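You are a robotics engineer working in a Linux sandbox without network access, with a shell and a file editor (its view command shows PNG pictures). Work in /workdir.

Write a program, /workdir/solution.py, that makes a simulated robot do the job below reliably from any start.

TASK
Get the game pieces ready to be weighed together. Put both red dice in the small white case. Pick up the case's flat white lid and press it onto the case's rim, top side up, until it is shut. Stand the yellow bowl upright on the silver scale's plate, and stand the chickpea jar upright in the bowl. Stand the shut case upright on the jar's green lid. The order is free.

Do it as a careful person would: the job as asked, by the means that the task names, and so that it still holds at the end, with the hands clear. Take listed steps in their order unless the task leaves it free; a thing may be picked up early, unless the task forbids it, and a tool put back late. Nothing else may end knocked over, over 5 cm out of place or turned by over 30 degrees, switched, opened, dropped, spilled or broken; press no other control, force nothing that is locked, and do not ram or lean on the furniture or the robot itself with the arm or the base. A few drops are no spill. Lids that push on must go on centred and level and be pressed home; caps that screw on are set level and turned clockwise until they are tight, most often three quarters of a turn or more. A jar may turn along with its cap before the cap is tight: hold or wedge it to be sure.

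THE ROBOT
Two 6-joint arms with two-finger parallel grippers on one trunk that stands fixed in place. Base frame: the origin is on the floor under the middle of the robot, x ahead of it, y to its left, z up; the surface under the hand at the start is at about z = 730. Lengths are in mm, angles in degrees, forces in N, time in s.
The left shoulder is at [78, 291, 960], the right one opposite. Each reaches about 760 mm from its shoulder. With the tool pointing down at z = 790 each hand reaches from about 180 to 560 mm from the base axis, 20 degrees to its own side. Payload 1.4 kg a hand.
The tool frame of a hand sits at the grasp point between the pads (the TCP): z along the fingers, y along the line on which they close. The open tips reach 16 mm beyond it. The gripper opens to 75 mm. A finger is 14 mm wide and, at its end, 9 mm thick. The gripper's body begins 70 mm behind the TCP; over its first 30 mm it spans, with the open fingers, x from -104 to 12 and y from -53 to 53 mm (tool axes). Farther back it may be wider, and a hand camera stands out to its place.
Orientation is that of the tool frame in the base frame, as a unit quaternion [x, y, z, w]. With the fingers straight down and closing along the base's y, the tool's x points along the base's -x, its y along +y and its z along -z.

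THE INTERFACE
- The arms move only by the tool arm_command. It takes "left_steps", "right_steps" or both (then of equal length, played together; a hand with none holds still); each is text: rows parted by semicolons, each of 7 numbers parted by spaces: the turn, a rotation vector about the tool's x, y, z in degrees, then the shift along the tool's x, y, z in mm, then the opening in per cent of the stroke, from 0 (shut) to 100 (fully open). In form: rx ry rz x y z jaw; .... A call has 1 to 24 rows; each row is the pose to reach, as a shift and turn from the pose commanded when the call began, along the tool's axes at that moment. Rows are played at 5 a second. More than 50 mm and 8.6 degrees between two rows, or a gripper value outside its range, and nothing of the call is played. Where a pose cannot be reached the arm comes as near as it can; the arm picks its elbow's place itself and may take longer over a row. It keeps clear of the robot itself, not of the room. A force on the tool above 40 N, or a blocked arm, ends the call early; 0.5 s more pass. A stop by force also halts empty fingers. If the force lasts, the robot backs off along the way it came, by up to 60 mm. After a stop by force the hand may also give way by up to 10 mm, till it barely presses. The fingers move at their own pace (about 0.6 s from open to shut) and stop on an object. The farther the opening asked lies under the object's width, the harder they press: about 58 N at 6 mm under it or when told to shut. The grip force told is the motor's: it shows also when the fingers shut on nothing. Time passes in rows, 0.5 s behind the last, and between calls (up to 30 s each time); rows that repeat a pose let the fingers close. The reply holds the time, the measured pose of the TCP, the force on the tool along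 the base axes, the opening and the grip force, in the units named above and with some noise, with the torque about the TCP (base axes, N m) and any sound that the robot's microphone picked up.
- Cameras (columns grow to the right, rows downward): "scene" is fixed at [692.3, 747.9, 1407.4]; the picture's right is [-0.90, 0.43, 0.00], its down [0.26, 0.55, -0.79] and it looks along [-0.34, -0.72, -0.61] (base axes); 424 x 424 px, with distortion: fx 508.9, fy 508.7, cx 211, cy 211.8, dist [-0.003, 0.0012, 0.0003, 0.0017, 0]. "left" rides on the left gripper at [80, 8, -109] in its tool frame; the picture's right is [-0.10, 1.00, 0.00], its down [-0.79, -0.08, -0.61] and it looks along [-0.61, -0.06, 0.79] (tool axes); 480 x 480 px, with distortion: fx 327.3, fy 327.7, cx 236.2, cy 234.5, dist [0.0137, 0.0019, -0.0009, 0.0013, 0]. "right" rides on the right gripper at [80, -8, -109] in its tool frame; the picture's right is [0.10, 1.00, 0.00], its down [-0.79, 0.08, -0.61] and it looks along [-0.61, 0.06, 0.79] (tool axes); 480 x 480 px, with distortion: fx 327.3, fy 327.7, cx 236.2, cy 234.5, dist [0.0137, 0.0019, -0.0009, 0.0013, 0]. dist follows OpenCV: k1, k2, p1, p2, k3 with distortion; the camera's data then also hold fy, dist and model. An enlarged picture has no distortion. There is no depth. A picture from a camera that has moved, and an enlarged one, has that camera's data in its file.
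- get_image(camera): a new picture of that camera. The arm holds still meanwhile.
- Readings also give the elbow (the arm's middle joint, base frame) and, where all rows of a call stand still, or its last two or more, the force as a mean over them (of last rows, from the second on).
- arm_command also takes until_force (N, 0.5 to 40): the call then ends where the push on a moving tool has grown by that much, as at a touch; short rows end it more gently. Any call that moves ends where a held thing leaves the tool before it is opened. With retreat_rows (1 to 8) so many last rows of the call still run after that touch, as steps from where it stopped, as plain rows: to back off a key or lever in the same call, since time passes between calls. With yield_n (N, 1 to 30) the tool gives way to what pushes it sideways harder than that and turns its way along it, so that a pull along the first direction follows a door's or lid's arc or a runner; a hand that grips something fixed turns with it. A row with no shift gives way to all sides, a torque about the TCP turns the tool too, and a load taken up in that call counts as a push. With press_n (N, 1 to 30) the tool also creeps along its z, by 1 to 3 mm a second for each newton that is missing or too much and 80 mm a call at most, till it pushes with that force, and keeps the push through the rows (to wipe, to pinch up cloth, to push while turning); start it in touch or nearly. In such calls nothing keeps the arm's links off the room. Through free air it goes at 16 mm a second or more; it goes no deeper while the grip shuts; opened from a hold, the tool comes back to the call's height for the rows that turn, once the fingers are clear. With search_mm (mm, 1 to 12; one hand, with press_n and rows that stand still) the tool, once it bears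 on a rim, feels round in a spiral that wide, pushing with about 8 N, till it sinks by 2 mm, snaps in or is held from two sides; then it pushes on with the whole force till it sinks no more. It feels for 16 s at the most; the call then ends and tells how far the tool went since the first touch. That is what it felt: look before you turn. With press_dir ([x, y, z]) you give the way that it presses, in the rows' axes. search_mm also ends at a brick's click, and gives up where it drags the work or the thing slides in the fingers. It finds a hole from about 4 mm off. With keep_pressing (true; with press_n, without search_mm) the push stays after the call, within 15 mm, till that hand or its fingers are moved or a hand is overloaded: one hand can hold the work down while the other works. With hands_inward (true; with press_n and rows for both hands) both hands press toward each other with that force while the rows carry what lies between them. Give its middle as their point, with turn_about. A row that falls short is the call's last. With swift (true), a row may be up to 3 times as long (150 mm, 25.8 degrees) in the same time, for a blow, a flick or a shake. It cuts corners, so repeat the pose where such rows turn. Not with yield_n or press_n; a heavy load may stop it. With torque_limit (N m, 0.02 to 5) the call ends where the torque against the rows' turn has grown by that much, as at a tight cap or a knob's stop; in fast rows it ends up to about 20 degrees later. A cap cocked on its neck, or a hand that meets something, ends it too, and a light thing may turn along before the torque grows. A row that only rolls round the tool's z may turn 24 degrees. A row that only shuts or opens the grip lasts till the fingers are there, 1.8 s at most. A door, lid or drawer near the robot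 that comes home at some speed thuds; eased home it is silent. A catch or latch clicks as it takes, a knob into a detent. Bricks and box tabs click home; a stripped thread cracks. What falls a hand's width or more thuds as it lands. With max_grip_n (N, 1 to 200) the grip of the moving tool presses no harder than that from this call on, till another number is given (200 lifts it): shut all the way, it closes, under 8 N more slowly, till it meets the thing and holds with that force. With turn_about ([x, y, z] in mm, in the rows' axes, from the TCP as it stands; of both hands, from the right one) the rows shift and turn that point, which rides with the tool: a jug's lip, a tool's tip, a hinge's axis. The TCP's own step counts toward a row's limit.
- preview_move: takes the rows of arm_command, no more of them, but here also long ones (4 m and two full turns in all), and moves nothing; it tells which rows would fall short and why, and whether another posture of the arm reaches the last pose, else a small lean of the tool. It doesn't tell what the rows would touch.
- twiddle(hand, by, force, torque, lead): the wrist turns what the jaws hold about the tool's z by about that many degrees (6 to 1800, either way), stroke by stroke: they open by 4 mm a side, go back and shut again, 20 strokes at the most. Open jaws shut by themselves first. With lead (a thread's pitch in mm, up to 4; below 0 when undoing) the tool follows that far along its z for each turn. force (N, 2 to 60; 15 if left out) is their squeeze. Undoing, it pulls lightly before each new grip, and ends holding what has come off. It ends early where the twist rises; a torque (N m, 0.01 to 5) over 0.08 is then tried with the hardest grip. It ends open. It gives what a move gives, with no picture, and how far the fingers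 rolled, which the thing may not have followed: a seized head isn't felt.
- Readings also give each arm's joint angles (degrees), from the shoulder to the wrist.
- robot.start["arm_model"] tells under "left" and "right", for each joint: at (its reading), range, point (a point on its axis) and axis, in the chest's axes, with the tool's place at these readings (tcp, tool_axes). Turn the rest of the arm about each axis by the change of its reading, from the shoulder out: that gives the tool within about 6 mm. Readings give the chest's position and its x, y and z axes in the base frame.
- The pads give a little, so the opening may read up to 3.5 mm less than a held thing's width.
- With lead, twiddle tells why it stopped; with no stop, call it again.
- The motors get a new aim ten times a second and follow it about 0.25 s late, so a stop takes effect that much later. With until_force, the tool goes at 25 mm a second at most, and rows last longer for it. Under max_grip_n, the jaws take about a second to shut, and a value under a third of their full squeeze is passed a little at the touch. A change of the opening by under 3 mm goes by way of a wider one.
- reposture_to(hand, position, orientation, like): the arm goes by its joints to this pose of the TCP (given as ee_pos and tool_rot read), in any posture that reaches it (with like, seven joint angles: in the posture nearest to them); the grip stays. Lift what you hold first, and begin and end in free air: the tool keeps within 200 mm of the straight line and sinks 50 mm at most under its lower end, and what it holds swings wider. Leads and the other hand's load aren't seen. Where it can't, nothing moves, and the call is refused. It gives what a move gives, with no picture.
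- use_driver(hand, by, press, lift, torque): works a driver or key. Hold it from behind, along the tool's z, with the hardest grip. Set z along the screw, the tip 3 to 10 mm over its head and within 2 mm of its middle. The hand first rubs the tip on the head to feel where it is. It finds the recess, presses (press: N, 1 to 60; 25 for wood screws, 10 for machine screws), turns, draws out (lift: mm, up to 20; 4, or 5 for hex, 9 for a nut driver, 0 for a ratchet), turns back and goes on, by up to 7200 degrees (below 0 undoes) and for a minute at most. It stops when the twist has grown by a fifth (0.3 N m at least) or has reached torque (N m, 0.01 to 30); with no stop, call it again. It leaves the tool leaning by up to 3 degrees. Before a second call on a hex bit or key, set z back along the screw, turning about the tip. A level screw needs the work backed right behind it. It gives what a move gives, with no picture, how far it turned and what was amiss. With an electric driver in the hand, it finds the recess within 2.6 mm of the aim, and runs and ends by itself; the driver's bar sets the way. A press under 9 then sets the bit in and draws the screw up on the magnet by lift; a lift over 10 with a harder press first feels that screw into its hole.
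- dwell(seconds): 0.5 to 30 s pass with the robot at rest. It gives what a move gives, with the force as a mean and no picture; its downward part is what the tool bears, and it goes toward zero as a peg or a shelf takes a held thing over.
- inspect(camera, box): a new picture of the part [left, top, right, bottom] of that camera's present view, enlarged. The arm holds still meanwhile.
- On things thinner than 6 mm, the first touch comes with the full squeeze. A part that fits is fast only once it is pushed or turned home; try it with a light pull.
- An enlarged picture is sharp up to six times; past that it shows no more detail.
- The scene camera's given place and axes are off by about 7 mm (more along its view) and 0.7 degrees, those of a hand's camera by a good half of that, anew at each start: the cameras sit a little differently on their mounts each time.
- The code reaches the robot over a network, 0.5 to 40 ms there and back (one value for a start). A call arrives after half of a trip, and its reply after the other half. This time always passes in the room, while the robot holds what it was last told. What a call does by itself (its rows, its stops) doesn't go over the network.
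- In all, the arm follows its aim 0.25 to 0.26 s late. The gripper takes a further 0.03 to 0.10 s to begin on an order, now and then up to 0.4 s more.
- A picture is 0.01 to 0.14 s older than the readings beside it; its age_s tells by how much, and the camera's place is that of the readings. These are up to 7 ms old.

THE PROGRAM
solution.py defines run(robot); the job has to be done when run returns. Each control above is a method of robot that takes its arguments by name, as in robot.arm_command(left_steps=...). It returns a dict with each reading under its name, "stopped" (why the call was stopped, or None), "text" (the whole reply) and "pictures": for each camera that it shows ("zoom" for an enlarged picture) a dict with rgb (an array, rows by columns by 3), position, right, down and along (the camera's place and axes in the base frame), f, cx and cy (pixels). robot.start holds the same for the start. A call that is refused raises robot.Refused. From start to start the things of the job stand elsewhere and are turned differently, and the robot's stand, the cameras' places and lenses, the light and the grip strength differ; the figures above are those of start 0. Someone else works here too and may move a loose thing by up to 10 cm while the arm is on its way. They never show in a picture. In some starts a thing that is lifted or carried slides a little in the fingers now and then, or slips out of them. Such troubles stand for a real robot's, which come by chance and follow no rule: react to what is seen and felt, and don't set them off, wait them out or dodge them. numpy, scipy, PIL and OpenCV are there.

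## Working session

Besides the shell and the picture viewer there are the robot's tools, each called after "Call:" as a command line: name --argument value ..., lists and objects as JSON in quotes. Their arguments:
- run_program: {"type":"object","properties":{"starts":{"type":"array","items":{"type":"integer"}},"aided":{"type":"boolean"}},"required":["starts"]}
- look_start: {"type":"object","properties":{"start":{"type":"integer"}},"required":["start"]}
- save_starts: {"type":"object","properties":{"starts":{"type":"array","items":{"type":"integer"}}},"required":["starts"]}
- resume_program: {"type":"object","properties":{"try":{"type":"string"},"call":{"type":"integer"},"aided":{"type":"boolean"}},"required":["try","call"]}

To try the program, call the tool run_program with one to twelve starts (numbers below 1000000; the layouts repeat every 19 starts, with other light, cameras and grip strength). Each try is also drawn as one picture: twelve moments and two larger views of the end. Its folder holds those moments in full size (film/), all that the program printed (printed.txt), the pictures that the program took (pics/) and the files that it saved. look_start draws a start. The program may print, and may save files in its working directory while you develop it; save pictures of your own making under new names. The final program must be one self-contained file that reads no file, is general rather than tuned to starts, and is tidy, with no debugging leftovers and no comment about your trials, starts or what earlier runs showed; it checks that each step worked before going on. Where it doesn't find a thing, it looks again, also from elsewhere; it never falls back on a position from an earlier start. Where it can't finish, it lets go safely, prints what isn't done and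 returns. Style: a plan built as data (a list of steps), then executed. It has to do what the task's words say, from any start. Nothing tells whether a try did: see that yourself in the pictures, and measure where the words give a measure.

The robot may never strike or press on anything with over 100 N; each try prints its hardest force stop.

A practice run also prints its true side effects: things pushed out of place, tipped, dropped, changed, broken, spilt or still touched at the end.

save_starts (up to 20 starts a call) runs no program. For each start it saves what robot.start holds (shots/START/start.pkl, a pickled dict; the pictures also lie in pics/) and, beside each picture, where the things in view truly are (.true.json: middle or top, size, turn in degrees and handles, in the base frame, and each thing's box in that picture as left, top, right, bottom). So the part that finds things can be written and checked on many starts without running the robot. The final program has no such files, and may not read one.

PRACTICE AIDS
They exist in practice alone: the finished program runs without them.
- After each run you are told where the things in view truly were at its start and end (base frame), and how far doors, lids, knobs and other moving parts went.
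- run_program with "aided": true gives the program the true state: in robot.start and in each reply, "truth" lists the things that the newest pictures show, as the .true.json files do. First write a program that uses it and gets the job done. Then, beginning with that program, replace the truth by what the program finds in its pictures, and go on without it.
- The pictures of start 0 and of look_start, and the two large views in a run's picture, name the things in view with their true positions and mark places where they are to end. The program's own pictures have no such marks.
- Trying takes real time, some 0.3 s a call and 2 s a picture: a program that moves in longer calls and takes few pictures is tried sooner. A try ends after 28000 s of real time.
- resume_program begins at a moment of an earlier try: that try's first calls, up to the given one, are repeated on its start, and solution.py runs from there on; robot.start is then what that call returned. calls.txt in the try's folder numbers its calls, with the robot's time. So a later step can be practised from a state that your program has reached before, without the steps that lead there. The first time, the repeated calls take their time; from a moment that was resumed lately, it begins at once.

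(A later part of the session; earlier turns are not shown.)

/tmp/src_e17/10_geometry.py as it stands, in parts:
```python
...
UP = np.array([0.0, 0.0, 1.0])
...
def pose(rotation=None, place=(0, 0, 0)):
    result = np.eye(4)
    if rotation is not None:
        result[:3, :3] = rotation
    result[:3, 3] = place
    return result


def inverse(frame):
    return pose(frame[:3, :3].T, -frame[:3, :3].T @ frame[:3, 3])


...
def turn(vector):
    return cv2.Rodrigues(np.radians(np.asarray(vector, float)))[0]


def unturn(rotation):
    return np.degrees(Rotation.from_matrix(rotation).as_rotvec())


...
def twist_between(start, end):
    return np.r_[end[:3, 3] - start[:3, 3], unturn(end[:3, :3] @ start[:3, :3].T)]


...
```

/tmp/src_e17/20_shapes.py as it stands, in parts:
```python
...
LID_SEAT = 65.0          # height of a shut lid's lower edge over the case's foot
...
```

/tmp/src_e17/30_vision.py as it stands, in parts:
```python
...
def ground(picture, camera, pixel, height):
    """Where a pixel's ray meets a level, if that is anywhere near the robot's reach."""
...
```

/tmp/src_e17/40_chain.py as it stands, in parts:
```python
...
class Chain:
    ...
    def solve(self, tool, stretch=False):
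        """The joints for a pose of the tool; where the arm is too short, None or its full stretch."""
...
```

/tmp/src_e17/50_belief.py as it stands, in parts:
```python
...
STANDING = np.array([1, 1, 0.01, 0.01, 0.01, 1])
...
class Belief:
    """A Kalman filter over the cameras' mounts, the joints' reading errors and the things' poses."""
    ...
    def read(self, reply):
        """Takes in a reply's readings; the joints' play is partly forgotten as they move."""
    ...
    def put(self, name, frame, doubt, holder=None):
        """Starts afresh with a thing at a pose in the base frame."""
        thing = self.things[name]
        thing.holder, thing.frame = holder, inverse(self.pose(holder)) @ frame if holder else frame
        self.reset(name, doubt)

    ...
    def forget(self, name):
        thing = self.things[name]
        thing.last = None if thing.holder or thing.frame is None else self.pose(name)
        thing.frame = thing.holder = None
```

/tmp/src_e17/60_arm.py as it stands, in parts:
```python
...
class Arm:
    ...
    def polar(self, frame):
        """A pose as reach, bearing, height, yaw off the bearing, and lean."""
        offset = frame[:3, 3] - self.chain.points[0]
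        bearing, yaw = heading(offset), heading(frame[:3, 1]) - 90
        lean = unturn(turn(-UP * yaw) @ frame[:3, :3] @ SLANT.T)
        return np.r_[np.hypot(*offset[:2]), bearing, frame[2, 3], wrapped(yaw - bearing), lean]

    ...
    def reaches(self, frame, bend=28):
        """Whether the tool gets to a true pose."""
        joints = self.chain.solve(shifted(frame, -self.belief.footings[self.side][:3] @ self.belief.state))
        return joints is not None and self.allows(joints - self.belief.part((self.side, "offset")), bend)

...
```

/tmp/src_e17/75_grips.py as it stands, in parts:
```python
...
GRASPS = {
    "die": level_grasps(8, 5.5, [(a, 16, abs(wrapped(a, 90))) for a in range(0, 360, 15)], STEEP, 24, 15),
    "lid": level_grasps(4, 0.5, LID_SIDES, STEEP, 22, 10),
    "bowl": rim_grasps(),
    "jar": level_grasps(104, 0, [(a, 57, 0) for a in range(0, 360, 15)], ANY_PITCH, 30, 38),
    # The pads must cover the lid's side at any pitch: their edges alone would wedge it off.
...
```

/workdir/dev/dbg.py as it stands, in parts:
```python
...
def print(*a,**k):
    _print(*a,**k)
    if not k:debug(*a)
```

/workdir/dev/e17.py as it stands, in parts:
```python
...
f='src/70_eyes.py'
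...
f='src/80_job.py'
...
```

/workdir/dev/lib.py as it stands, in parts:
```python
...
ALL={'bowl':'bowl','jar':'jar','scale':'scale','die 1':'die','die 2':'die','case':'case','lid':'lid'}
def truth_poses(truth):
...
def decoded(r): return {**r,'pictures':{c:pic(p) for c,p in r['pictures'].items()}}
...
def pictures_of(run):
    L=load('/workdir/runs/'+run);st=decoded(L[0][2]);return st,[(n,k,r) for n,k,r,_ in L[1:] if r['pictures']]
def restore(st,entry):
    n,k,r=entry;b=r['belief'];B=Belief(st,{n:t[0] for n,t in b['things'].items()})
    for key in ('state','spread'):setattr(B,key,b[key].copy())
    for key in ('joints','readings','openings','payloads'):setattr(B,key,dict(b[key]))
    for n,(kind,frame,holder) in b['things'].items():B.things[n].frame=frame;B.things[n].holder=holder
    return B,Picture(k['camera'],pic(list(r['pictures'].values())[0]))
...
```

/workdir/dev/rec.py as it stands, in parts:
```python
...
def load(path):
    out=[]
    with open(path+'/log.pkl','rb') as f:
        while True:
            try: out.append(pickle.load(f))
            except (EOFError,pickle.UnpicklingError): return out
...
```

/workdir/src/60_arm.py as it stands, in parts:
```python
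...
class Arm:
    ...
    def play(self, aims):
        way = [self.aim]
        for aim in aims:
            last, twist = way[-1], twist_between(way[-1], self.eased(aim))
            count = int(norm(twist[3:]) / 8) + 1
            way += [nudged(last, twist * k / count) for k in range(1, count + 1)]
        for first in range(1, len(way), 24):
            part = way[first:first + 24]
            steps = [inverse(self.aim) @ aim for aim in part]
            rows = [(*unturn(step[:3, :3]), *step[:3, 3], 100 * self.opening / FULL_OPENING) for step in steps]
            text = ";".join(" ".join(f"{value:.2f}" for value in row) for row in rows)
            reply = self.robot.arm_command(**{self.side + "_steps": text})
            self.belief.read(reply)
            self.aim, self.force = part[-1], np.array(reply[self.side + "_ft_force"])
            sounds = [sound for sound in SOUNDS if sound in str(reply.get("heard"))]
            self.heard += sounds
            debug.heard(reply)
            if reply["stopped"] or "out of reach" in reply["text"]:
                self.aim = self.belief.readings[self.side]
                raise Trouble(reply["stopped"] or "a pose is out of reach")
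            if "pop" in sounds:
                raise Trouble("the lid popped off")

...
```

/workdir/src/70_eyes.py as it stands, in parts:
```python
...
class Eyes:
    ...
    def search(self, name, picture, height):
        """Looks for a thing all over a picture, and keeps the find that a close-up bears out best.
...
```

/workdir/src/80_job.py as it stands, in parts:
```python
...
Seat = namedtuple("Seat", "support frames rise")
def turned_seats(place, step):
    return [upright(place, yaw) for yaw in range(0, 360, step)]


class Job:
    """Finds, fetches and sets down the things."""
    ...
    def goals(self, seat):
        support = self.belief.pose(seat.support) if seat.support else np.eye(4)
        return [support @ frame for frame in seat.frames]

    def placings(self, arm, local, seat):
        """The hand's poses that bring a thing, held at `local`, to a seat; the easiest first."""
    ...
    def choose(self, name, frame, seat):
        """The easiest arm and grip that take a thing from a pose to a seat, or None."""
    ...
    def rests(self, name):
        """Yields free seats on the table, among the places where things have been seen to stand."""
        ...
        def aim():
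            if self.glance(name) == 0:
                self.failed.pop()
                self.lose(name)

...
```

```bash
cd /workdir/dev; cat > t_steps.py <<'E'
from lib import *
run,a,b=sys.argv[1],int(sys.argv[2]),int(sys.argv[3]);side=sys.argv[4]
L=load('/workdir/runs/'+run);st,P=pictures_of(run);B,p=restore(st,P[a]);case=B.pose('case');j=-1
print('case',case[:3,3],'hand x in case axes',case[:3,:3].T@B.pose(side)[:3,0])
loc=inverse(B.pose(side))@B.pose('lid')
for n,k,r,_ in L[1:]:
    if r['pictures']:
        j+=1
        if a<=j<=b:print('#',j)
        continue
    if a<=j<b and n=='arm_command':
        B.read(r);f=inverse(case)@B.pose(side)@loc
        print(f[:3,3]-UP*LID_SEAT,unturn(f[:3,:3]@turn([0,0,180*(f[0,0]<0)])),case[:3,:3].T@r[side+'_ft_force'],np.array(r[side+'_joint angles']),r.get('heard') or '')
E
python3 t_steps.py 034_start167 52 58 left
```

```text
case [402.26 -36.49 730.  ] hand x in case axes [-0.    0.99 -0.13]
# 52
[-0.12 -0.2  24.55] [0.12 0.43 0.18] [ 1.75  5.47 -2.1 ] [46.  50.6  0.  61.3 55.6 92.4 13.5] 
[-0.37 -1.46 23.41] [-0.22  0.34  0.14] [-1.   -1.64  2.4 ] [46.1 50.7  0.  61.3 55.1 92.5 13.5] 
[ 0.    1.44 17.42] [0.43 0.16 0.19] [-0.86  0.07  0.9 ] [46.1 50.9  0.  62.4 54.4 92.5 13.5] 
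[-0.35  1.68 17.26] [ 0.43  0.14 -0.06] [ 1.73  5.11 -0.1 ] [46.2 50.9  0.  62.5 54.4 92.5 13.3] 
[ 0.84  1.86 16.56] [ 0.57  0.07 -0.16] [ 2.23  6.8  -1.1 ] [46.1 51.   0.  62.3 54.5 92.5 13.1] 
[-0.23  0.7  17.23] [ 0.43  0.13 -0.27] [ 2.55 10.37 -1.4 ] [46.2 51.4  0.  61.6 54.9 92.5 13.2] 
[-0.26 -0.61 14.61] [ 0.43  0.15 -0.16] [0.66 2.02 1.8 ] [46.1 51.7  0.  61.6 54.5 92.5 13.2] 
[-0.33 -0.99  9.76] [ 0.32  0.12 -0.17] [-1.07 -3.08  1.8 ] [46.1 51.9  0.  62.2 53.5 92.5 13.2] 
[-0.2   0.18  9.3 ] [ 0.43  0.15 -0.17] [-2.51 -7.32  4.  ] [46.1 51.7  0.  62.7 53.3 92.5 13.2] 
[-0.2   0.18  9.3 ] [ 0.43  0.15 -0.17] [-2.04 -7.51  6.1 ] [46.1 51.7  0.  62.7 53.3 92.5 13.2] 
[0.35 2.8  8.24] [ 0.65  0.21 -0.27] [0.67 0.63 6.7 ] [46.1 51.4  0.  63.6 53.  92.4 13.2] 
[0.32 5.65 7.09] [ 1.2   0.36 -0.25] [-0.09 -0.05  8.  ] [46.1 51.2  0.  64.2 53.  92.2 13.2] 
[0.12 5.68 6.68] [ 1.36  0.27 -0.32] [1.11 4.97 8.1 ] [46.1 51.6  0.  63.8 53.4 92.  13.2] 
[0.12 5.71 6.16] [ 1.46  0.31 -0.32] [-0.09 -0.63 12.  ] [46.1 51.7  0.  63.6 53.5 92.1 13.2] 
[0.39 6.25 5.41] [ 1.56  0.34 -0.35] [-0.24 -0.38 13.8 ] [46.1 51.7  0.  63.8 53.4 92.  13.1] 
[0.15 7.34 4.72] [ 1.83  0.29 -0.42] [-0.16  3.98 15.2 ] [46.1 51.7  0.  63.9 53.4 92.  13.1] 
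[0.2  5.73 9.28] [ 1.57  0.34 -0.46] [2.04 5.17 0.5 ] [46.1 51.6  0.  63.1 54.1 92.  13. ] 
[ 0.16  2.99 23.02] [ 1.24  0.26 -0.36] [ 1.14  3.36 -1.8 ] [46.  51.3  0.  60.3 56.9 92.1 13.1] 
[ 0.82  3.78 25.49] [ 1.41  0.07 -0.2 ] [ 0.83  0.96 -1.7 ] [46.  51.2  0.  59.9 57.6 92.3 13.2] 
[-0.17  0.85 31.01] [ 0.55  0.19 -0.02] [ 0.42  3.98 -2.6 ] [46.1 50.7  0.  59.6 57.5 92.4 13.4] 
# 53
# 54
[-0.56  0.73 30.81] [ 0.55  0.19 -0.02] [ 0.57  1.97 -1.4 ] [46.1 50.8  0.  59.6 57.4 92.4 13.4] 
[-1.21 -0.21 28.54] [ 0.21  0.08 -0.27] [-0.61 -3.27  0.5 ] [46.3 50.8  0.  60.  56.8 92.6 13.2] 
[ 0.36  1.79 28.7 ] [ 0.68  0.1  -0.62] [ 1.41  6.43 -0.8 ] [46.1 50.8  0.  60.  57.2 92.4 12.8] 
[ 0.64  1.78 26.53] [ 0.9   0.16 -0.61] [1.67 7.75 0.3 ] [46.1 51.1  0.  60.1 57.1 92.3 12.8] 
# 55
# 56
# 57
[ 0.3   2.21 24.56] [ 1.13  0.22 -0.58] [-1.2  -0.13  1.8 ] [46.1 51.3  0.  60.  57.1 92.2 12.8] 
[-0.06  4.03 21.89] [ 1.69 -0.12 -0.66] [-0.74 -1.49  0.8 ] [46.2 51.9  0.  59.6 57.6 92.3 12.8] 
[ 0.61  3.8  21.81] [ 1.78  0.04 -0.41] [1.26 2.96 0.1 ] [46.1 51.9  0.  59.7 57.5 92.2 12.9] 
[ 0.05  3.69 22.04] [ 1.79  0.41 -0.44] [-0.57 -1.39 -0.9 ] [46.  51.9  0.  59.7 57.5 91.9 12.9] 
[-0.43  3.29 18.59] [ 1.54  0.46 -0.45] [-0.67 -0.05  1.3 ] [46.  51.9  0.  60.4 56.6 91.9 12.9] 
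[-0.12  2.34 13.93] [ 1.24  0.27 -0.2 ] [-1.74 -2.55  2.2 ] [46.  52.1  0.  61.2 55.4 92.1 13.1] 
[ 0.16  3.66 10.26] [ 1.5   0.21 -0.31] [-0.43 -1.42  1.7 ] [46.1 52.1  0.  61.9 54.8 92.1 13.1] 
[0.25 2.78 9.89] [ 1.36  0.3  -0.31] [-0.1  -0.41  1.1 ] [46.  52.1  0.  61.9 54.6 92.1 13.1] 
[0.48 2.4  9.64] [ 1.24  0.27 -0.2 ] [1.27 5.3  1.3 ] [46.  52.2  0.  62.  54.5 92.2 13.1] 
[0.48 2.4  9.64] [ 1.24  0.27 -0.2 ] [0.22 5.49 2.6 ] [46.  52.2  0.  62.  54.5 92.2 13.1] 
[-0.21  1.27  8.86] [ 1.24  0.26 -0.57] [1.07 3.67 4.6 ] [46.1 52.4  0.  61.8 54.3 92.2 12.8] 
[ 0.05 -0.85  7.62] [ 0.82  0.52 -0.36] [0.97 5.01 5.3 ] [45.9 52.6  0.  61.7 53.9 92.  12.8] 
[-0.59 -0.42  7.04] [ 0.96  0.43 -0.47] [0.36 1.73 7.4 ] [46.  52.7  0.  61.6 54.  92.  12.8] 
[-0.03  3.46  5.54] [ 1.93  0.34 -0.54] [0.55 2.19 9.4 ] [46.  52.9  0.  61.7 54.6 91.9 12.8] 
[-0.18  4.8   4.65] [ 2.16  0.38 -0.5 ] [ 0.22 -1.15 12.4 ] [46.1 53.   0.  61.7 54.8 91.8 12.8] 
[-0.49  5.64  3.21] [ 2.52  0.36 -0.64] [-0.67 -0.63 14.4 ] [46.1 53.2  0.  61.7 54.8 91.7 12.8] 
[-0.19  7.92  7.78] [ 2.8   0.2  -0.74] [2.04 5.17 0.6 ] [46.1 52.7  0.  61.4 55.8 91.8 12.8] 
[ 0.82  4.58 22.81] [ 2.41  0.36 -0.39] [ 0.41 -1.85 -3.1 ] [45.9 52.3  0.  58.6 58.6 91.8 12.8] 
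[-0.11  0.52 36.94] [ 1.27  0.17 -0.45] [-1.55 -7.56 -0.6 ] [46.  51.7  0.  56.6 60.3 92.2 12.9] 
# 58
```

```bash
cd /workdir/dev; cat t_plan.py; cat ../src/40_chain.py
```

```text
from lib import *
import time,json,types
for s in eval(sys.argv[1]):
    st=pickle.load(open(f'/workdir/shots/{s}/start.pkl','rb'));J=Job(types.SimpleNamespace(start=st));B=J.belief;t0=time.time();tr=[]
    for f in glob.glob(f'/workdir/shots/{s}/pics/*.true.json'):
        x=json.load(open(f));tr+=[t for t in (x['things'] if isinstance(x,dict) else x) if not any(t['name']==u['name'] and t.get('centre')==u.get('centre') for u in tr)]
    for n,f in truth_poses(tr).items():B.put(n,f,STANDING);J.ground.append(f[:2,3])
    out=[]
    def go(n,seat):
        c=J.choose(n,B.pose(n),seat)
        if not c:
            for k,rest in enumerate(itertools.islice(J.rests(n),24)):
                c=J.choose(n,J.goals(rest)[0],seat);f=c and J.choose(n,B.pose(n),rest)
                if f:out.append(f'RELAY{k}{f[0].side[0]}{rest.frames[0][:2,3]}');B.put(n,J.goals(rest)[0],STANDING);break
            else:out.append(n+' FAIL');return
        a,g=c;p=a.polar(B.pose(n)@g.frame);h=[h for _,k,h in J.placings(a,inverse(g.frame),seat) if a.reaches(h,10)][0];q=a.polar(h)
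        out.append(f"{n}:{a.side[0]} p{60+p[5]:.0f} c{g.cost:.0f} {p[0]:.0f}/{p[3]:.0f}>{q[0]:.0f}/{q[3]:.0f} e{a.chain.solve(h,True)[2]:.0f}")
    for d in ('die 1','die 2'):go(d,Seat('case',[f@pose(turn(l))@pose(None,-8*UP) for l in [np.zeros(3)]+[a*l for a in np.eye(3)[:2] for l in (-30,-15,15,30)] for f in turned_seats(UP*81,90)],40));B.forget(d)
    go('lid',Seat('case',turned_seats(UP*65,180),50));B.forget('lid');B.things['case'].kind='shut case'
    def so(job,n,sup,shift=0):go(n,Seat(sup,turned_seats(STANDS[n].place+shift,10),STANDS[n].rise));B.put(n,B.pose(sup)@upright(STANDS[n].place+shift,0),STANDING)
    import lib;lib.stand_on=so
    stand_on_plate(J,'bowl','scale');so(J,'jar','bowl');so(J,'case','jar')
    print(s,' | '.join(out),round(time.time()-t0),flush=True)
# ---------------------------------------------------------------- kinematics

MOVING = [0, 1, 3, 4, 5, 6]
SPRINGS = np.array([80, 80, 80, 10, 10, 10])          # N m per radian


def angle_about(axis, start, end):
    across = (axis[0] * (start[1] * end[2] - start[2] * end[1]) + axis[1] * (start[2] * end[0] - start[0] * end[2])
              + axis[2] * (start[0] * end[1] - start[1] * end[0]))
    return np.degrees(np.arctan2(across, start @ end - (start @ axis) * (end @ axis)))


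class Chain:
    """An arm's joints: a turntable, three parallel hinges, a side swing and a roll."""

    def __init__(self, start, side):
        model, chest = start["arm_model"][side], np.array(start["chest position"])
        self.home, self.range = np.array(model["at"])[MOVING], np.array(model["range"])[MOVING]
        self.points, axes = np.array(model["point"])[MOVING] + chest, np.array(model["axis"])[MOVING]
        self.axes = axes / np.linalg.norm(axes, axis=1)[:, None]
        self.tool = pose(Rotation.from_matrix(np.array(model["tool_axes"]).T).as_matrix(), model["tcp"] + chest)
        self.wrist = self.points[5] + self.axes[5] * ((self.points[4] - self.points[5]) @ self.axes[5])

    def forward(self, joints):
        """The tool's pose, and each joint's axis and a point on it."""
        rotation, shift, axes, points = np.eye(3), np.zeros(3), [], []
        for axis, point, angle in zip(self.axes, self.points, joints - self.home):
            axes.append(rotation @ axis)
            points.append(rotation @ point + shift)
            rotation = rotation @ turn(axis * angle)
            shift = points[-1] - rotation @ point
        return pose(rotation, shift) @ self.tool, np.array(axes), np.array(points)

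    def pose(self, joints):
        return self.forward(joints)[0]

    def jacobian(self, joints):
        tool, axes, points = self.forward(joints)
        return np.vstack([np.radians(np.cross(axes, tool[:3, 3] - points)).T, axes.T])

    def solve(self, tool, stretch=False):
        """The joints for a pose of the tool; where the arm is too short, None or its full stretch."""
        axes, points, motion = self.axes, self.points, tool @ inverse(self.tool)
        wrist = apply(motion, self.wrist)
        base = angle_about(axes[0], self.wrist - points[0], wrist - points[0])
        back = turn(-base * axes[0])
        wrist, rotation = points[0] + back @ (wrist - points[0]), back @ motion[:3, :3]
        pointing, ahead = rotation @ axes[5], np.cross(axes[1], axes[4])
        ahead = ahead * np.sign(ahead @ axes[5])
        sideways = np.clip(pointing @ axes[1], -1, 1)
        swung = ahead * np.sqrt(1 - sideways ** 2) + axes[1] * sideways
        swing, pitch = angle_about(axes[4], axes[5], swung), angle_about(axes[1], ahead, pointing)
        rest = (turn(pitch * axes[1]) @ turn(swing * axes[4])).T @ rotation
        roll = angle_about(axes[5], axes[4], rest @ axes[4])
        reach = wrist - turn(pitch * axes[1]) @ (self.wrist - points[3]) - points[1]
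        upper, lower = points[2] - points[1], points[3] - points[2]
        cosine = (reach @ reach - upper @ upper - lower @ lower) / (2 * norm(upper) * norm(lower))
        if abs(cosine) > 1 and not stretch:
            return None
        bent = angle_about(axes[1], upper, lower)
        elbow = np.sign(bent) * np.degrees(np.arccos(np.clip(cosine, -1, 1))) - bent
        shoulder = angle_about(axes[1], upper + turn(elbow * axes[1]) @ lower, reach)
        joints = self.home + [base, shoulder, elbow, pitch - shoulder - elbow, swing, roll]
        middle = self.range.mean(1)
        return middle + (joints - middle + 180) % 360 - 180

    def room(self, joints):
        """Degrees left to the nearest end of a joint's range."""
        if joints is None:
            return -np.inf
        return min((joints - self.range[:, 0]).min(), (self.range[:, 1] - joints).min())

    def give(self, joints, force):
        """How far the joints' aims have to lead for the tool to push with a force."""
        return np.degrees(np.degrees(self.jacobian(joints)[:3].T) @ force / 1000 / SPRINGS)

    def torques(self, joints, payload):
        """Gravity's torque on each joint in N m, from rough masses."""
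        tool, axes, points = self.forward(joints)
        masses = [(2, points[2], 1.3), (3, points[3], 1.0), (5, points[5], 0.5),
                  (6, apply(tool, [-45, 0, -85]), 0.6), (6, tool[:3, 3], payload)]
        result = np.zeros(6)
        for carriers, place, mass in masses:
            arms = place - points[:carriers]
            result[:carriers] += 0.0098 * mass * (arms[:, 0] * axes[:carriers, 1] - arms[:, 1] * axes[:carriers, 0])
        return result
```

```bash
cd /workdir/dev; cat > t_plan2.py <<'E'
from lib import *
import time,json,types
ALLG=GRASPS['lid'];NARROW=[g for g in ALLG if g.width<45]
for s in eval(sys.argv[1]):
    st=pickle.load(open(f'/workdir/shots/{s}/start.pkl','rb'));J=Job(types.SimpleNamespace(start=st));B=J.belief;t0=time.time();tr=[]
    for f in glob.glob(f'/workdir/shots/{s}/pics/*.true.json'):
        x=json.load(open(f));tr+=[t for t in (x['things'] if isinstance(x,dict) else x) if not any(t['name']==u['name'] and t.get('centre')==u.get('centre') for u in tr)]
    for n,f in truth_poses(tr).items():B.put(n,f,STANDING);J.ground.append(f[:2,3])
    out=[];B.forget('die 1');B.forget('die 2')
    def desc(c,seat,fr):
        a,g=c;p=a.polar(fr@g.frame);h=[h for _,k,h in J.placings(a,inverse(g.frame),seat) if a.reaches(h,10)][0];q=a.polar(h)
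        return f"{a.side[0]} w{g.width} p{60+p[5]:.0f} {p[0]:.0f}/{p[3]:.0f}>{q[0]:.0f}/{q[3]:.0f} e{a.chain.solve(fr@g.frame,True)[2]:.0f},{a.chain.solve(h,True)[2]:.0f}"
    seat=Seat('case',turned_seats(UP*65,180),50)
    GRASPS['lid']=ALLG;out.append(desc(J.choose('lid',B.pose('lid'),seat),seat,B.pose('lid')))
    GRASPS['lid']=NARROW;c=J.choose('lid',B.pose('lid'),seat)
    if c:out.append(desc(c,seat,B.pose('lid')))
    else:
        for k,rest in enumerate(itertools.islice(J.rests('lid'),60)):
            GRASPS['lid']=NARROW;c=J.choose('lid',J.goals(rest)[0],seat);GRASPS['lid']=ALLG;f=c and J.choose('lid',B.pose('lid'),rest)
            if f:out.append(f'RELAY{k} {rest.frames[0][:2,3]} '+desc(f,rest,B.pose('lid'))+' THEN '+desc(c,seat,J.goals(rest)[0]));break
        else:out.append('FAIL')
    print(s,' | '.join(out),round(time.time()-t0),flush=True)
print(J.arms['left'].chain.range)
E
python3 t_plan2.py "range(19)"
```

```text
0 l w39 p90 482/69>456/-33 e56,55 | l w39 p90 482/69>456/-33 e56,55 0
1 r w39 p90 467/50>364/-32 e59,94 | r w39 p90 467/50>364/-32 e59,94 0
2 l w55 p90 453/-9>442/-20 e59,61 | RELAY0 [460.   0.] l w55 p90 453/-9>499/-53 e59,36 THEN r w39 p82 497/-37>356/-26 e53,106 1
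3 l w55 p82 499/-26>460/-14 e51,68 | l w39 p82 500/64>462/76 e53,70 0
4 l w55 p82 471/-19>481/29 e67,57 | l w39 p82 473/72>482/-61 e69,59 0
5 r w39 p82 478/51>457/-14 e65,69 | r w39 p82 478/51>457/-14 e65,69 0
6 l w55 p90 467/-12>393/-16 e50,83 | RELAY0 [460.   0.] l w55 p82 465/-12>498/-53 e70,54 THEN r w39 p74 496/-37>499/-9 e69,65 1
7 l w55 p90 424/-13>435/-21 e73,65 | r w39 p74 515/-1>389/-24 e61,105 0
8 r w39 p90 445/-3>340/-15 e63,101 | r w39 p90 445/-3>340/-15 e63,101 0
9 r w39 p82 497/-2>416/-34 e52,86 | r w39 p82 497/-2>416/-34 e52,86 0
10 r w39 p90 454/45>370/6 e64,91 | r w39 p90 454/45>370/6 e64,91 0
11 r w39 p58 524/12>336/-68 e86,122 | r w39 p58 524/12>336/-68 e86,122 0
12 r w39 p82 485/3>350/13 e59,107 | r w39 p82 485/3>350/13 e59,107 0
13 l w55 p74 527/-32>506/-4 e52,61 | l w39 p74 529/58>510/86 e45,43 0
14 r w39 p58 581/15>471/-5 e60,102 | r w39 p58 581/15>471/-5 e60,102 0
15 l w55 p82 504/-28>474/14 e47,61 | l w39 p82 506/63>476/-76 e49,63 0
16 r w39 p74 516/3>334/16 e61,121 | r w39 p74 516/3>334/16 e61,121 0
17 l w39 p90 487/67>400/-17 e53,80 | l w39 p90 487/67>400/-17 e53,80 0
18 l w55 p66 553/-27>464/-36 e55,89 | l w39 p58 556/64>465/55 e43,90 0
[[-148.  173.]
 [ -88.  118.]
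 [   2.  175.]
 [ -88.   88.]
 [   2.  178.]
 [-118.  118.]]
```

```bash
cd /workdir/dev; cat > t_oor.py <<'E'
from lib import *
for run in sys.argv[1:]:
    L=load('/workdir/runs/'+run);st=decoded(L[0][2]);B=Belief(st,ALL);prev=None
    for i,(n,k,r,_) in enumerate(L[1:],1):
        if n=='arm_command' and 'out of reach' in r['text']:
            side=list(k)[0].split('_')[0];t=r['text'];j=t.index('out of reach')
            rows=k[side+'_steps'].split(';')
            print(run,i,side,len(rows),'|',t[max(0,j-90):j+150].replace('\n',' '));print('    from',prev[side+'_ee_pos'],prev[side+'_joint angles'],'\n    to',r[side+'_ee_pos'],r[side+'_joint angles'],rows[-1])
        if n in('arm_command',):prev=r
E
python3 t_oor.py 034_start167 034_start172; grep -l "out of reach" ../runs/0[23]*/debug.txt
```

```text
034_start167 296 left 15 | es: [42.9, 68.3, 0.0, 32.0, 75.5, 83.7, 6.7] left_elbow: [253.4, 120.6, 1058.5] left hand out of reach, approached as far as the arm can: row 9 (row 9: joint 4 at its end (1 is at the shoulder); short by 1.0 mm and 5.0 degrees) right_ee_pos
    from [403.0, -57.1, 863.4] [44.8, 64.3, 0.0, 32.0, 76.6, 89.2, 12.2] 
    to [403.6, -51.6, 831.9] [42.9, 68.3, 0.0, 32.0, 75.5, 83.7, 6.7] -0.40 39.87 1.62 3.43 4.09 32.15 0.00
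034_start167 300 left 24 | es: [42.8, 64.4, 0.0, 35.4, 77.7, 83.7, 6.6] left_elbow: [248.2, 126.2, 1075.0] left hand out of reach, approached as far as the arm can: row 3 (row 3: joint 4 at its end (1 is at the shoulder); short by 5.0 mm and 5.0 degrees) right_ee_pos
    from [403.6, -51.6, 831.9] [42.9, 68.3, 0.0, 32.0, 75.5, 83.7, 6.7] 
    to [394.1, -40.9, 851.5] [42.8, 64.4, 0.0, 35.4, 77.7, 83.7, 6.6] 31.02 11.18 -110.19 40.48 108.60 -43.88 0.00
034_start167 302 left 24 | es: [42.6, 58.3, 0.0, 41.0, 79.4, 83.5, 6.6] left_elbow: [238.4, 134.0, 1099.2] left hand out of reach, approached as far as the arm can: row 3 (row 3: joint 4 at its end (1 is at the shoulder); short by 5.0 mm and 5.0 degrees) right_ee_pos
    from [394.1, -40.9, 851.5] [42.8, 64.4, 0.0, 35.4, 77.7, 83.7, 6.6] 
    to [380.4, -27.3, 879.0] [42.6, 58.3, 0.0, 41.0, 79.4, 83.5, 6.6] 32.58 10.54 -109.51 27.94 105.93 -42.19 0.00
034_start167 304 left 24 | es: [41.5, 57.8, 0.0, 42.8, 79.6, 83.4, 9.9] left_elbow: [240.5, 138.2, 1099.7] left hand out of reach, approached as far as the arm can: row 3 (row 3: joint 4 at its end (1 is at the shoulder); short by 6.0 mm and 5.0 degrees) right_ee_pos
    from [380.4, -27.3, 879.0] [42.6, 58.3, 0.0, 41.0, 79.4, 83.5, 6.6] 
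    to [380.2, -19.1, 876.2] [41.5, 57.8, 0.0, 42.8, 79.6, 83.4, 9.9] 37.57 9.21 -113.04 12.17 110.42 -17.03 0.00
034_start167 362 left 10 | s: [27.6, 28.0, 0.0, 82.4, 83.8, 94.4, 29.6] left_elbow: [188.3, 235.0, 1192.3] left hand out of reach, approached as far as the arm can: row 6 (row 6: joint 4 at its end (1 is at the shoulder); short by 31.0 mm and 0.0 degrees) right_ee_po
    from [336.6, 139.2, 844.0] [28.0, 34.4, 0.0, 93.4, 62.2, 93.2, 29.5] 
    to [320.0, 154.0, 939.4] [27.6, 28.0, 0.0, 82.4, 83.8, 94.4, 29.6] -0.15 -2.04 -0.61 81.43 64.23 -172.96 81.33
034_start167 365 left 4 | s: [27.5, 28.0, 0.0, 82.4, 83.8, 94.4, 29.5] left_elbow: [186.4, 232.9, 1191.3] left hand out of reach, approached as far as the arm can: row 1 (row 1: joint 4 at its end (1 is at the shoulder); short by 5.0 mm and 0.0 degrees) right_ee_pos
    from [320.1, 154.0, 939.5] [27.6, 28.0, 0.0, 82.4, 83.8, 94.4, 29.6] 
    to [320.2, 154.2, 939.6] [27.5, 28.0, 0.0, 82.4, 83.8, 94.4, 29.5] 0.67 -1.07 -0.09 -1.82 -0.45 -17.97 81.33
034_start172 266 right 8 | 41.8, -8.3, 0.0, 154.7, -2.7, 131.8, 46.7] right_elbow: [46.1, -313.3, 1220.4] right hand out of reach, approached as far as the arm can: row 6 (row 6: the arm would meet the robot's body; short by 10.0 mm and 0.0 degrees) right joints allo
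    from [345.7, -189.8, 841.5] [36.6, -1.4, 0.0, 154.5, -13.2, 128.9, 41.4] 
    to [321.6, -182.8, 855.9] [41.8, -8.3, 0.0, 154.7, -2.7, 131.8, 46.7] 0.24 0.14 -0.05 1.59 0.01 -46.28 84.00
../runs/026_start116/debug.txt
../runs/031_start135/debug.txt
../runs/034_start167/debug.txt
../runs/034_start172/debug.txt
```

```bash
cd /workdir/dev; cat > t_oor2.py <<'E'
from lib import *
run=sys.argv[1]
L=load('/workdir/runs/'+run);st=decoded(L[0][2]);B=Belief(st,ALL);aim=dict(B.readings)
for i,(n,k,r,_) in enumerate(L[1:],1):
    if n!='arm_command':continue
    side=list(k)[0].split('_')[0];rows=np.array([x.split() for x in k[side+'_steps'].split(';')],float)
    A=[aim[side]@pose(turn(x[:3]),x[3:6]) for x in rows];B.read(r)
    if i in map(int,sys.argv[2:]):
        print(i,r['text'][r['text'].index('out of reach'):][:400].replace('\n',' '))
        for a in [aim[side]]+A[:12]:print('   ',a[:3,3],B.chains[side].solve(a,True))
    aim[side]=B.readings[side] if r['stopped'] or 'out of reach' in r['text'] else A[-1]
E
python3 t_oor2.py 034_start167 300 362 365;  grep -B6 -A3 "out of reach" ../runs/031_start135/debug.txt ../runs/026_start116/debug.txt | cut -c1-170
```

```text
300 out of reach, approached as far as the arm can: row 3 (row 3: joint 4 at its end (1 is at the shoulder); short by 5.0 mm and 5.0 degrees) right_ee_pos: [262.7, -435.1, 996.9] right_tool_rot: [0.237, 0.969, -0.011, 0.072] right_ft_force: [-0.5, 0.0, -0.6] right_torque: [-0.05, -0.02, 0.0] right_gripper_width: 75.1 right_gripper_force: 0.1 right_joint angles: [-33.6, -4.1, 0.0, 103.8, 72.1, 88.5, -6
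    [403.6 -51.6 831.9] [42.9  68.41 31.67 75.7  83.61  6.59]
    [398.37 -46.22 844.33] [42.86 64.24 37.02 74.54 83.61  6.55]
    [393.14 -40.84 856.76] [42.81 60.71 41.01 74.1  83.61  6.51]
    [395.76 -36.18 856.91] [41.82 62.29 38.16 76.63 83.63 10.59]
    [398.32 -31.5  857.06] [40.76 63.84 35.4  79.08 83.43 14.61]
    [400.82 -26.79 857.21] [39.64 65.27 32.9  81.37 83.03 18.56]
    [403.26 -22.08 857.36] [38.45 65.69 32.34 82.37 82.39 22.43]
    [405.64 -17.35 857.51] [37.2  65.73 32.6  82.9  81.57 26.25]
    [407.95 -12.6  857.66] [35.92 65.92 32.62 83.63 80.6  30.02]
    [410.2   -7.85 857.81] [34.61 66.24 32.47 84.53 79.5  33.74]
    [412.39  -3.08 857.96] [33.26 66.   33.45 84.72 78.26 37.43]
    [414.51   1.69 858.11] [31.88 64.69 36.52 83.51 76.85 41.07]
    [416.58   6.48 858.26] [30.47 63.08 40.16 81.85 75.34 44.69]
362 out of reach, approached as far as the arm can: row 6 (row 6: joint 4 at its end (1 is at the shoulder); short by 31.0 mm and 0.0 degrees) right_ee_pos: [262.7, -435.1, 996.9] right_tool_rot: [0.236, 0.969, -0.011, 0.073] right_ft_force: [0.0, -0.1, 0.5] right_torque: [-0.03, 0.02, -0.05] right_gripper_width: 75.1 right_gripper_force: 0.1 right_joint angles: [-33.6, -4.2, 0.0, 103.8, 72.1, 88.4, -
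    [368.57 113.73 824.61] [28.58 36.72 92.19 52.91 92.03 29.66]
    [352.67 126.54 834.25] [28.27 35.54 92.7  57.67 92.62 29.54]
    [336.59 139.07 843.9 ] [27.99 34.42 93.39 62.19 93.26 29.48]
    [337.06 139.23 869.47] [27.94 32.4  90.41 67.18 93.26 29.43]
    [337.53 139.4  895.03] [27.88 30.83 86.82 72.33 93.28 29.39]
    [324.79 146.8  920.63] [27.8  26.38 87.61 76.01 93.31 29.3 ]
    [312.06 154.19 946.24] [27.71 22.29 87.62 80.12 93.33 29.21]
    [300.   161.27 973.72] [27.54 14.13 90.82 80.1  93.26 29.09]
    [ 287.93  168.35 1001.2 ] [27.36  6.62 92.53 80.92 93.18 28.97]
    [ 287.93  168.35 1001.2 ] [27.36  6.62 92.53 80.92 93.18 28.97]
    [ 287.93  168.35 1001.2 ] [27.36  6.62 92.53 80.92 93.18 28.97]
365 out of reach, approached as far as the arm can: row 1 (row 1: joint 4 at its end (1 is at the shoulder); short by 5.0 mm and 0.0 degrees) right_ee_pos: [262.7, -435.1, 996.9] right_tool_rot: [0.236, 0.969, -0.011, 0.073] right_ft_force: [-0.2, 0.2, 0.7] right_torque: [0.02, -0.03, 0.0] right_gripper_width: 75.1 right_gripper_force: 0.0 right_joint angles: [-33.6, -4.2, 0.0, 103.8, 72.1, 88.4, -6.1
    [320.  154.  939.4] [27.62 28.   82.32 83.87 94.46 29.57]
    [321.68 152.79 945.05] [27.66 28.34 80.52 85.33 94.44 29.61]
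    [323.36 151.57 950.71] [27.7  28.72 78.66 86.81 94.43 29.65]
    [325.04 150.36 956.36] [27.73 27.93 78.09 86.91 94.38 29.67]
    [325.04 150.36 956.36] [27.73 27.93 78.09 86.91 94.38 29.67]
../runs/031_start135/debug.txt-   #87 s bowl+0.96/0.8/10 jar+0.68/1.0/1
../runs/031_start135/debug.txt-  stands [3.2 3.  0.3] 0.5
../runs/031_start135/debug.txt-   #88 s bowl+1.00/0.8/1 jar+0.80/1.0/1 case+0.70/1.0/1 scale+0.76/0.9/2
../runs/031_start135/debug.txt-stand the case on the jar
../runs/031_start135/debug.txt-pick case right [353.7  42.4 797.6 -25.8   0.  -10.   -0. ]
../runs/031_start135/debug.txt-   #89 r bowl+0.89/0.6/1 case+0.68/1.0/2 scale+0.79/0.9/4
../runs/031_start135/debug.txt:  trouble: a pose is out of reach
../runs/031_start135/debug.txt-   #90 s bowl+0.97/0.8/1 jar+0.80/1.0/0 case+0.69/1.0/1 scale+0.78/0.9/4
../runs/031_start135/debug.txt-stand the case on the jar
../runs/031_start135/debug.txt-pick case right [357.5  40.7 797.6  65.8  -0.  -10.    0. ]
--
../runs/026_start116/debug.txt-   #72 s bowl+0.84/0.8/28 jar+0.62/1.0/5
../runs/026_start116/debug.txt-  stands [-6.8  7.4 -0.9] 0.3
../runs/026_start116/debug.txt-   #73 s bowl+1.00/0.8/4 jar+0.77/1.0/1 case+0.55/1.0/0 scale+0.86/0.9/2
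../runs/026_start116/debug.txt-stand the case on the jar
../runs/026_start116/debug.txt-pick case right [353.4  42.  794.4 -24.5  -0.  -10.    0. ]
../runs/026_start116/debug.txt-   #74 r bowl+0.83/0.6/2 jar+0.53/0.5/12 case+0.63/1.0/4 scale+0.68/0.8/4
../runs/026_start116/debug.txt:  trouble: a pose is out of reach
../runs/026_start116/debug.txt-   #75 s bowl+1.00/0.8/4 jar+0.74/1.0/2 case+0.54/1.0/1 scale+0.92/0.9/3
../runs/026_start116/debug.txt-stand the case on the jar
../runs/026_start116/debug.txt-pick case right [358.2  40.4 794.4  67.   -0.  -10.    0. ]
```

```bash
cd /workdir/dev; cat > t_oor3.py <<'E'
from lib import *
import re
for run in sys.argv[1:]:
  L=load('/workdir/runs/'+run)
  for H in ('reading','failed row','row before','last row'):
    st=decoded(L[0][2]);B=Belief(st,ALL);aim=dict(B.readings);bad=None;errs=[]
    for i,(n,k,r,_) in enumerate(L[1:],1):
        if n!='arm_command':continue
        side=list(k)[0].split('_')[0];rows=np.array([x.split() for x in k[side+'_steps'].split(';')],float)
        A=[aim[side]]+[aim[side]@pose(turn(x[:3]),x[3:6]) for x in rows];B.read(r)
        m=re.search(r'out of reach[^\n]*?row (\d+)',r['text'])
        if m:
            if H=='reading' and bad is None:print(run,i,r['stopped'],[l for l in r['text'].split('\n') if 'reach' in l or ':' not in l])
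            bad=side;j=int(m[1]);aim[side]={'reading':B.readings[side],'failed row':A[j],'row before':A[j-1],'last row':A[-1]}[H];errs=[]
        elif r['stopped']:aim[side]=B.readings[side]
        else:
            aim[side]=A[-1]
            if side==bad:errs.append(twist_between(aim[side],B.readings[side]))
    print('  ',H,len(errs),np.median(errs,0) if errs else None,np.abs(errs).max(0) if errs else None)
E
python3 t_oor3.py 034_start167 034_start172 031_start135 026_start116
```

```text
034_start167 296 None ['left hand out of reach, approached as far as the arm can: row 9 (row 9: joint 4 at its end (1 is at the shoulder); short by 1.0 mm and 5.0 degrees)']
   reading 31 [-16.14  12.05  -7.19   1.86   3.15   0.37] [22.82 15.51 33.47  2.83  5.45  0.69]
   failed row 31 [  3.45 -57.05 -21.92  -9.67  -6.12 -14.59] [ 81.79  94.92 138.11  12.44  13.1   15.1 ]
   row before 31 [ -4.97   4.57 -10.02   0.13   0.55   0.23] [12.3   9.82 36.61  3.55  5.96  0.56]
   last row 31 [ -83.15  155.73 -109.89  -12.85  -21.32   16.76] [301.98 188.95 314.09  17.51  27.27  17.08]
034_start172 266 None ["right hand out of reach, approached as far as the arm can: row 6 (row 6: the arm would meet the robot's body; short by 10.0 mm and 0.0 degrees)"]
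   reading 31 [-1.67 -1.06  2.95 -0.06 -0.13 -0.22] [19.28  8.72 53.72  3.37  7.89  0.67]
   failed row 31 [ 5.62 -1.37 -5.11 -0.04  0.07  0.03] [26.26  8.68 44.98  3.38  7.69  0.42]
   row before 31 [ 0.39 -0.05 -1.39 -0.06  0.1   0.01] [21.08  9.96 48.52  3.35  7.66  0.44]
   last row 31 [10.89 -2.77 -8.83 -0.03  0.05  0.06] [31.45  7.4  41.39  3.39  7.72  0.4 ]
031_start135 309 None ["right hand out of reach, approached as far as the arm can: row 1 (row 1: the arm would meet the robot's body; short by 4.0 mm and 1.0 degrees)"]
   reading 34 [ 0.4  -1.3  -0.58 -0.31 -0.02 -0.14] [11.03  4.06 12.9   0.98  3.05  0.74]
   failed row 34 [-3.64 -2.83  4.25 -0.   -0.32 -0.31] [ 8.16  4.47 18.21  1.14  3.35  0.9 ]
   row before 34 [-0.6   0.42  1.28 -0.05 -0.08  0.13] [10.22  3.19 14.75  1.08  3.11  0.72]
   last row 34 [-3.64 -2.83  4.25 -0.   -0.32 -0.31] [ 8.16  4.47 18.21  1.14  3.35  0.9 ]
026_start116 233 None ["right hand out of reach, approached as far as the arm can: row 1 (row 1: the arm would meet the robot's body; short by 4.0 mm and 1.0 degrees)"]
   reading 44 [-0.09  0.3  -1.03 -0.02  0.06  0.02] [ 7.9   3.56 12.69  0.85  1.67  0.62]
   failed row 44 [-2.07 -5.07  4.22  0.16 -0.43 -0.95] [ 7.    9.25 14.73  1.03  2.04  1.31]
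   row before 44 [-0.45 -0.66  0.79 -0.04 -0.07 -0.22] [ 6.04  3.64 10.51  0.84  1.68  0.58]
   last row 44 [-2.07 -5.07  4.22  0.16 -0.43 -0.95] [ 7.    9.25 14.73  1.03  2.04  1.31]
```

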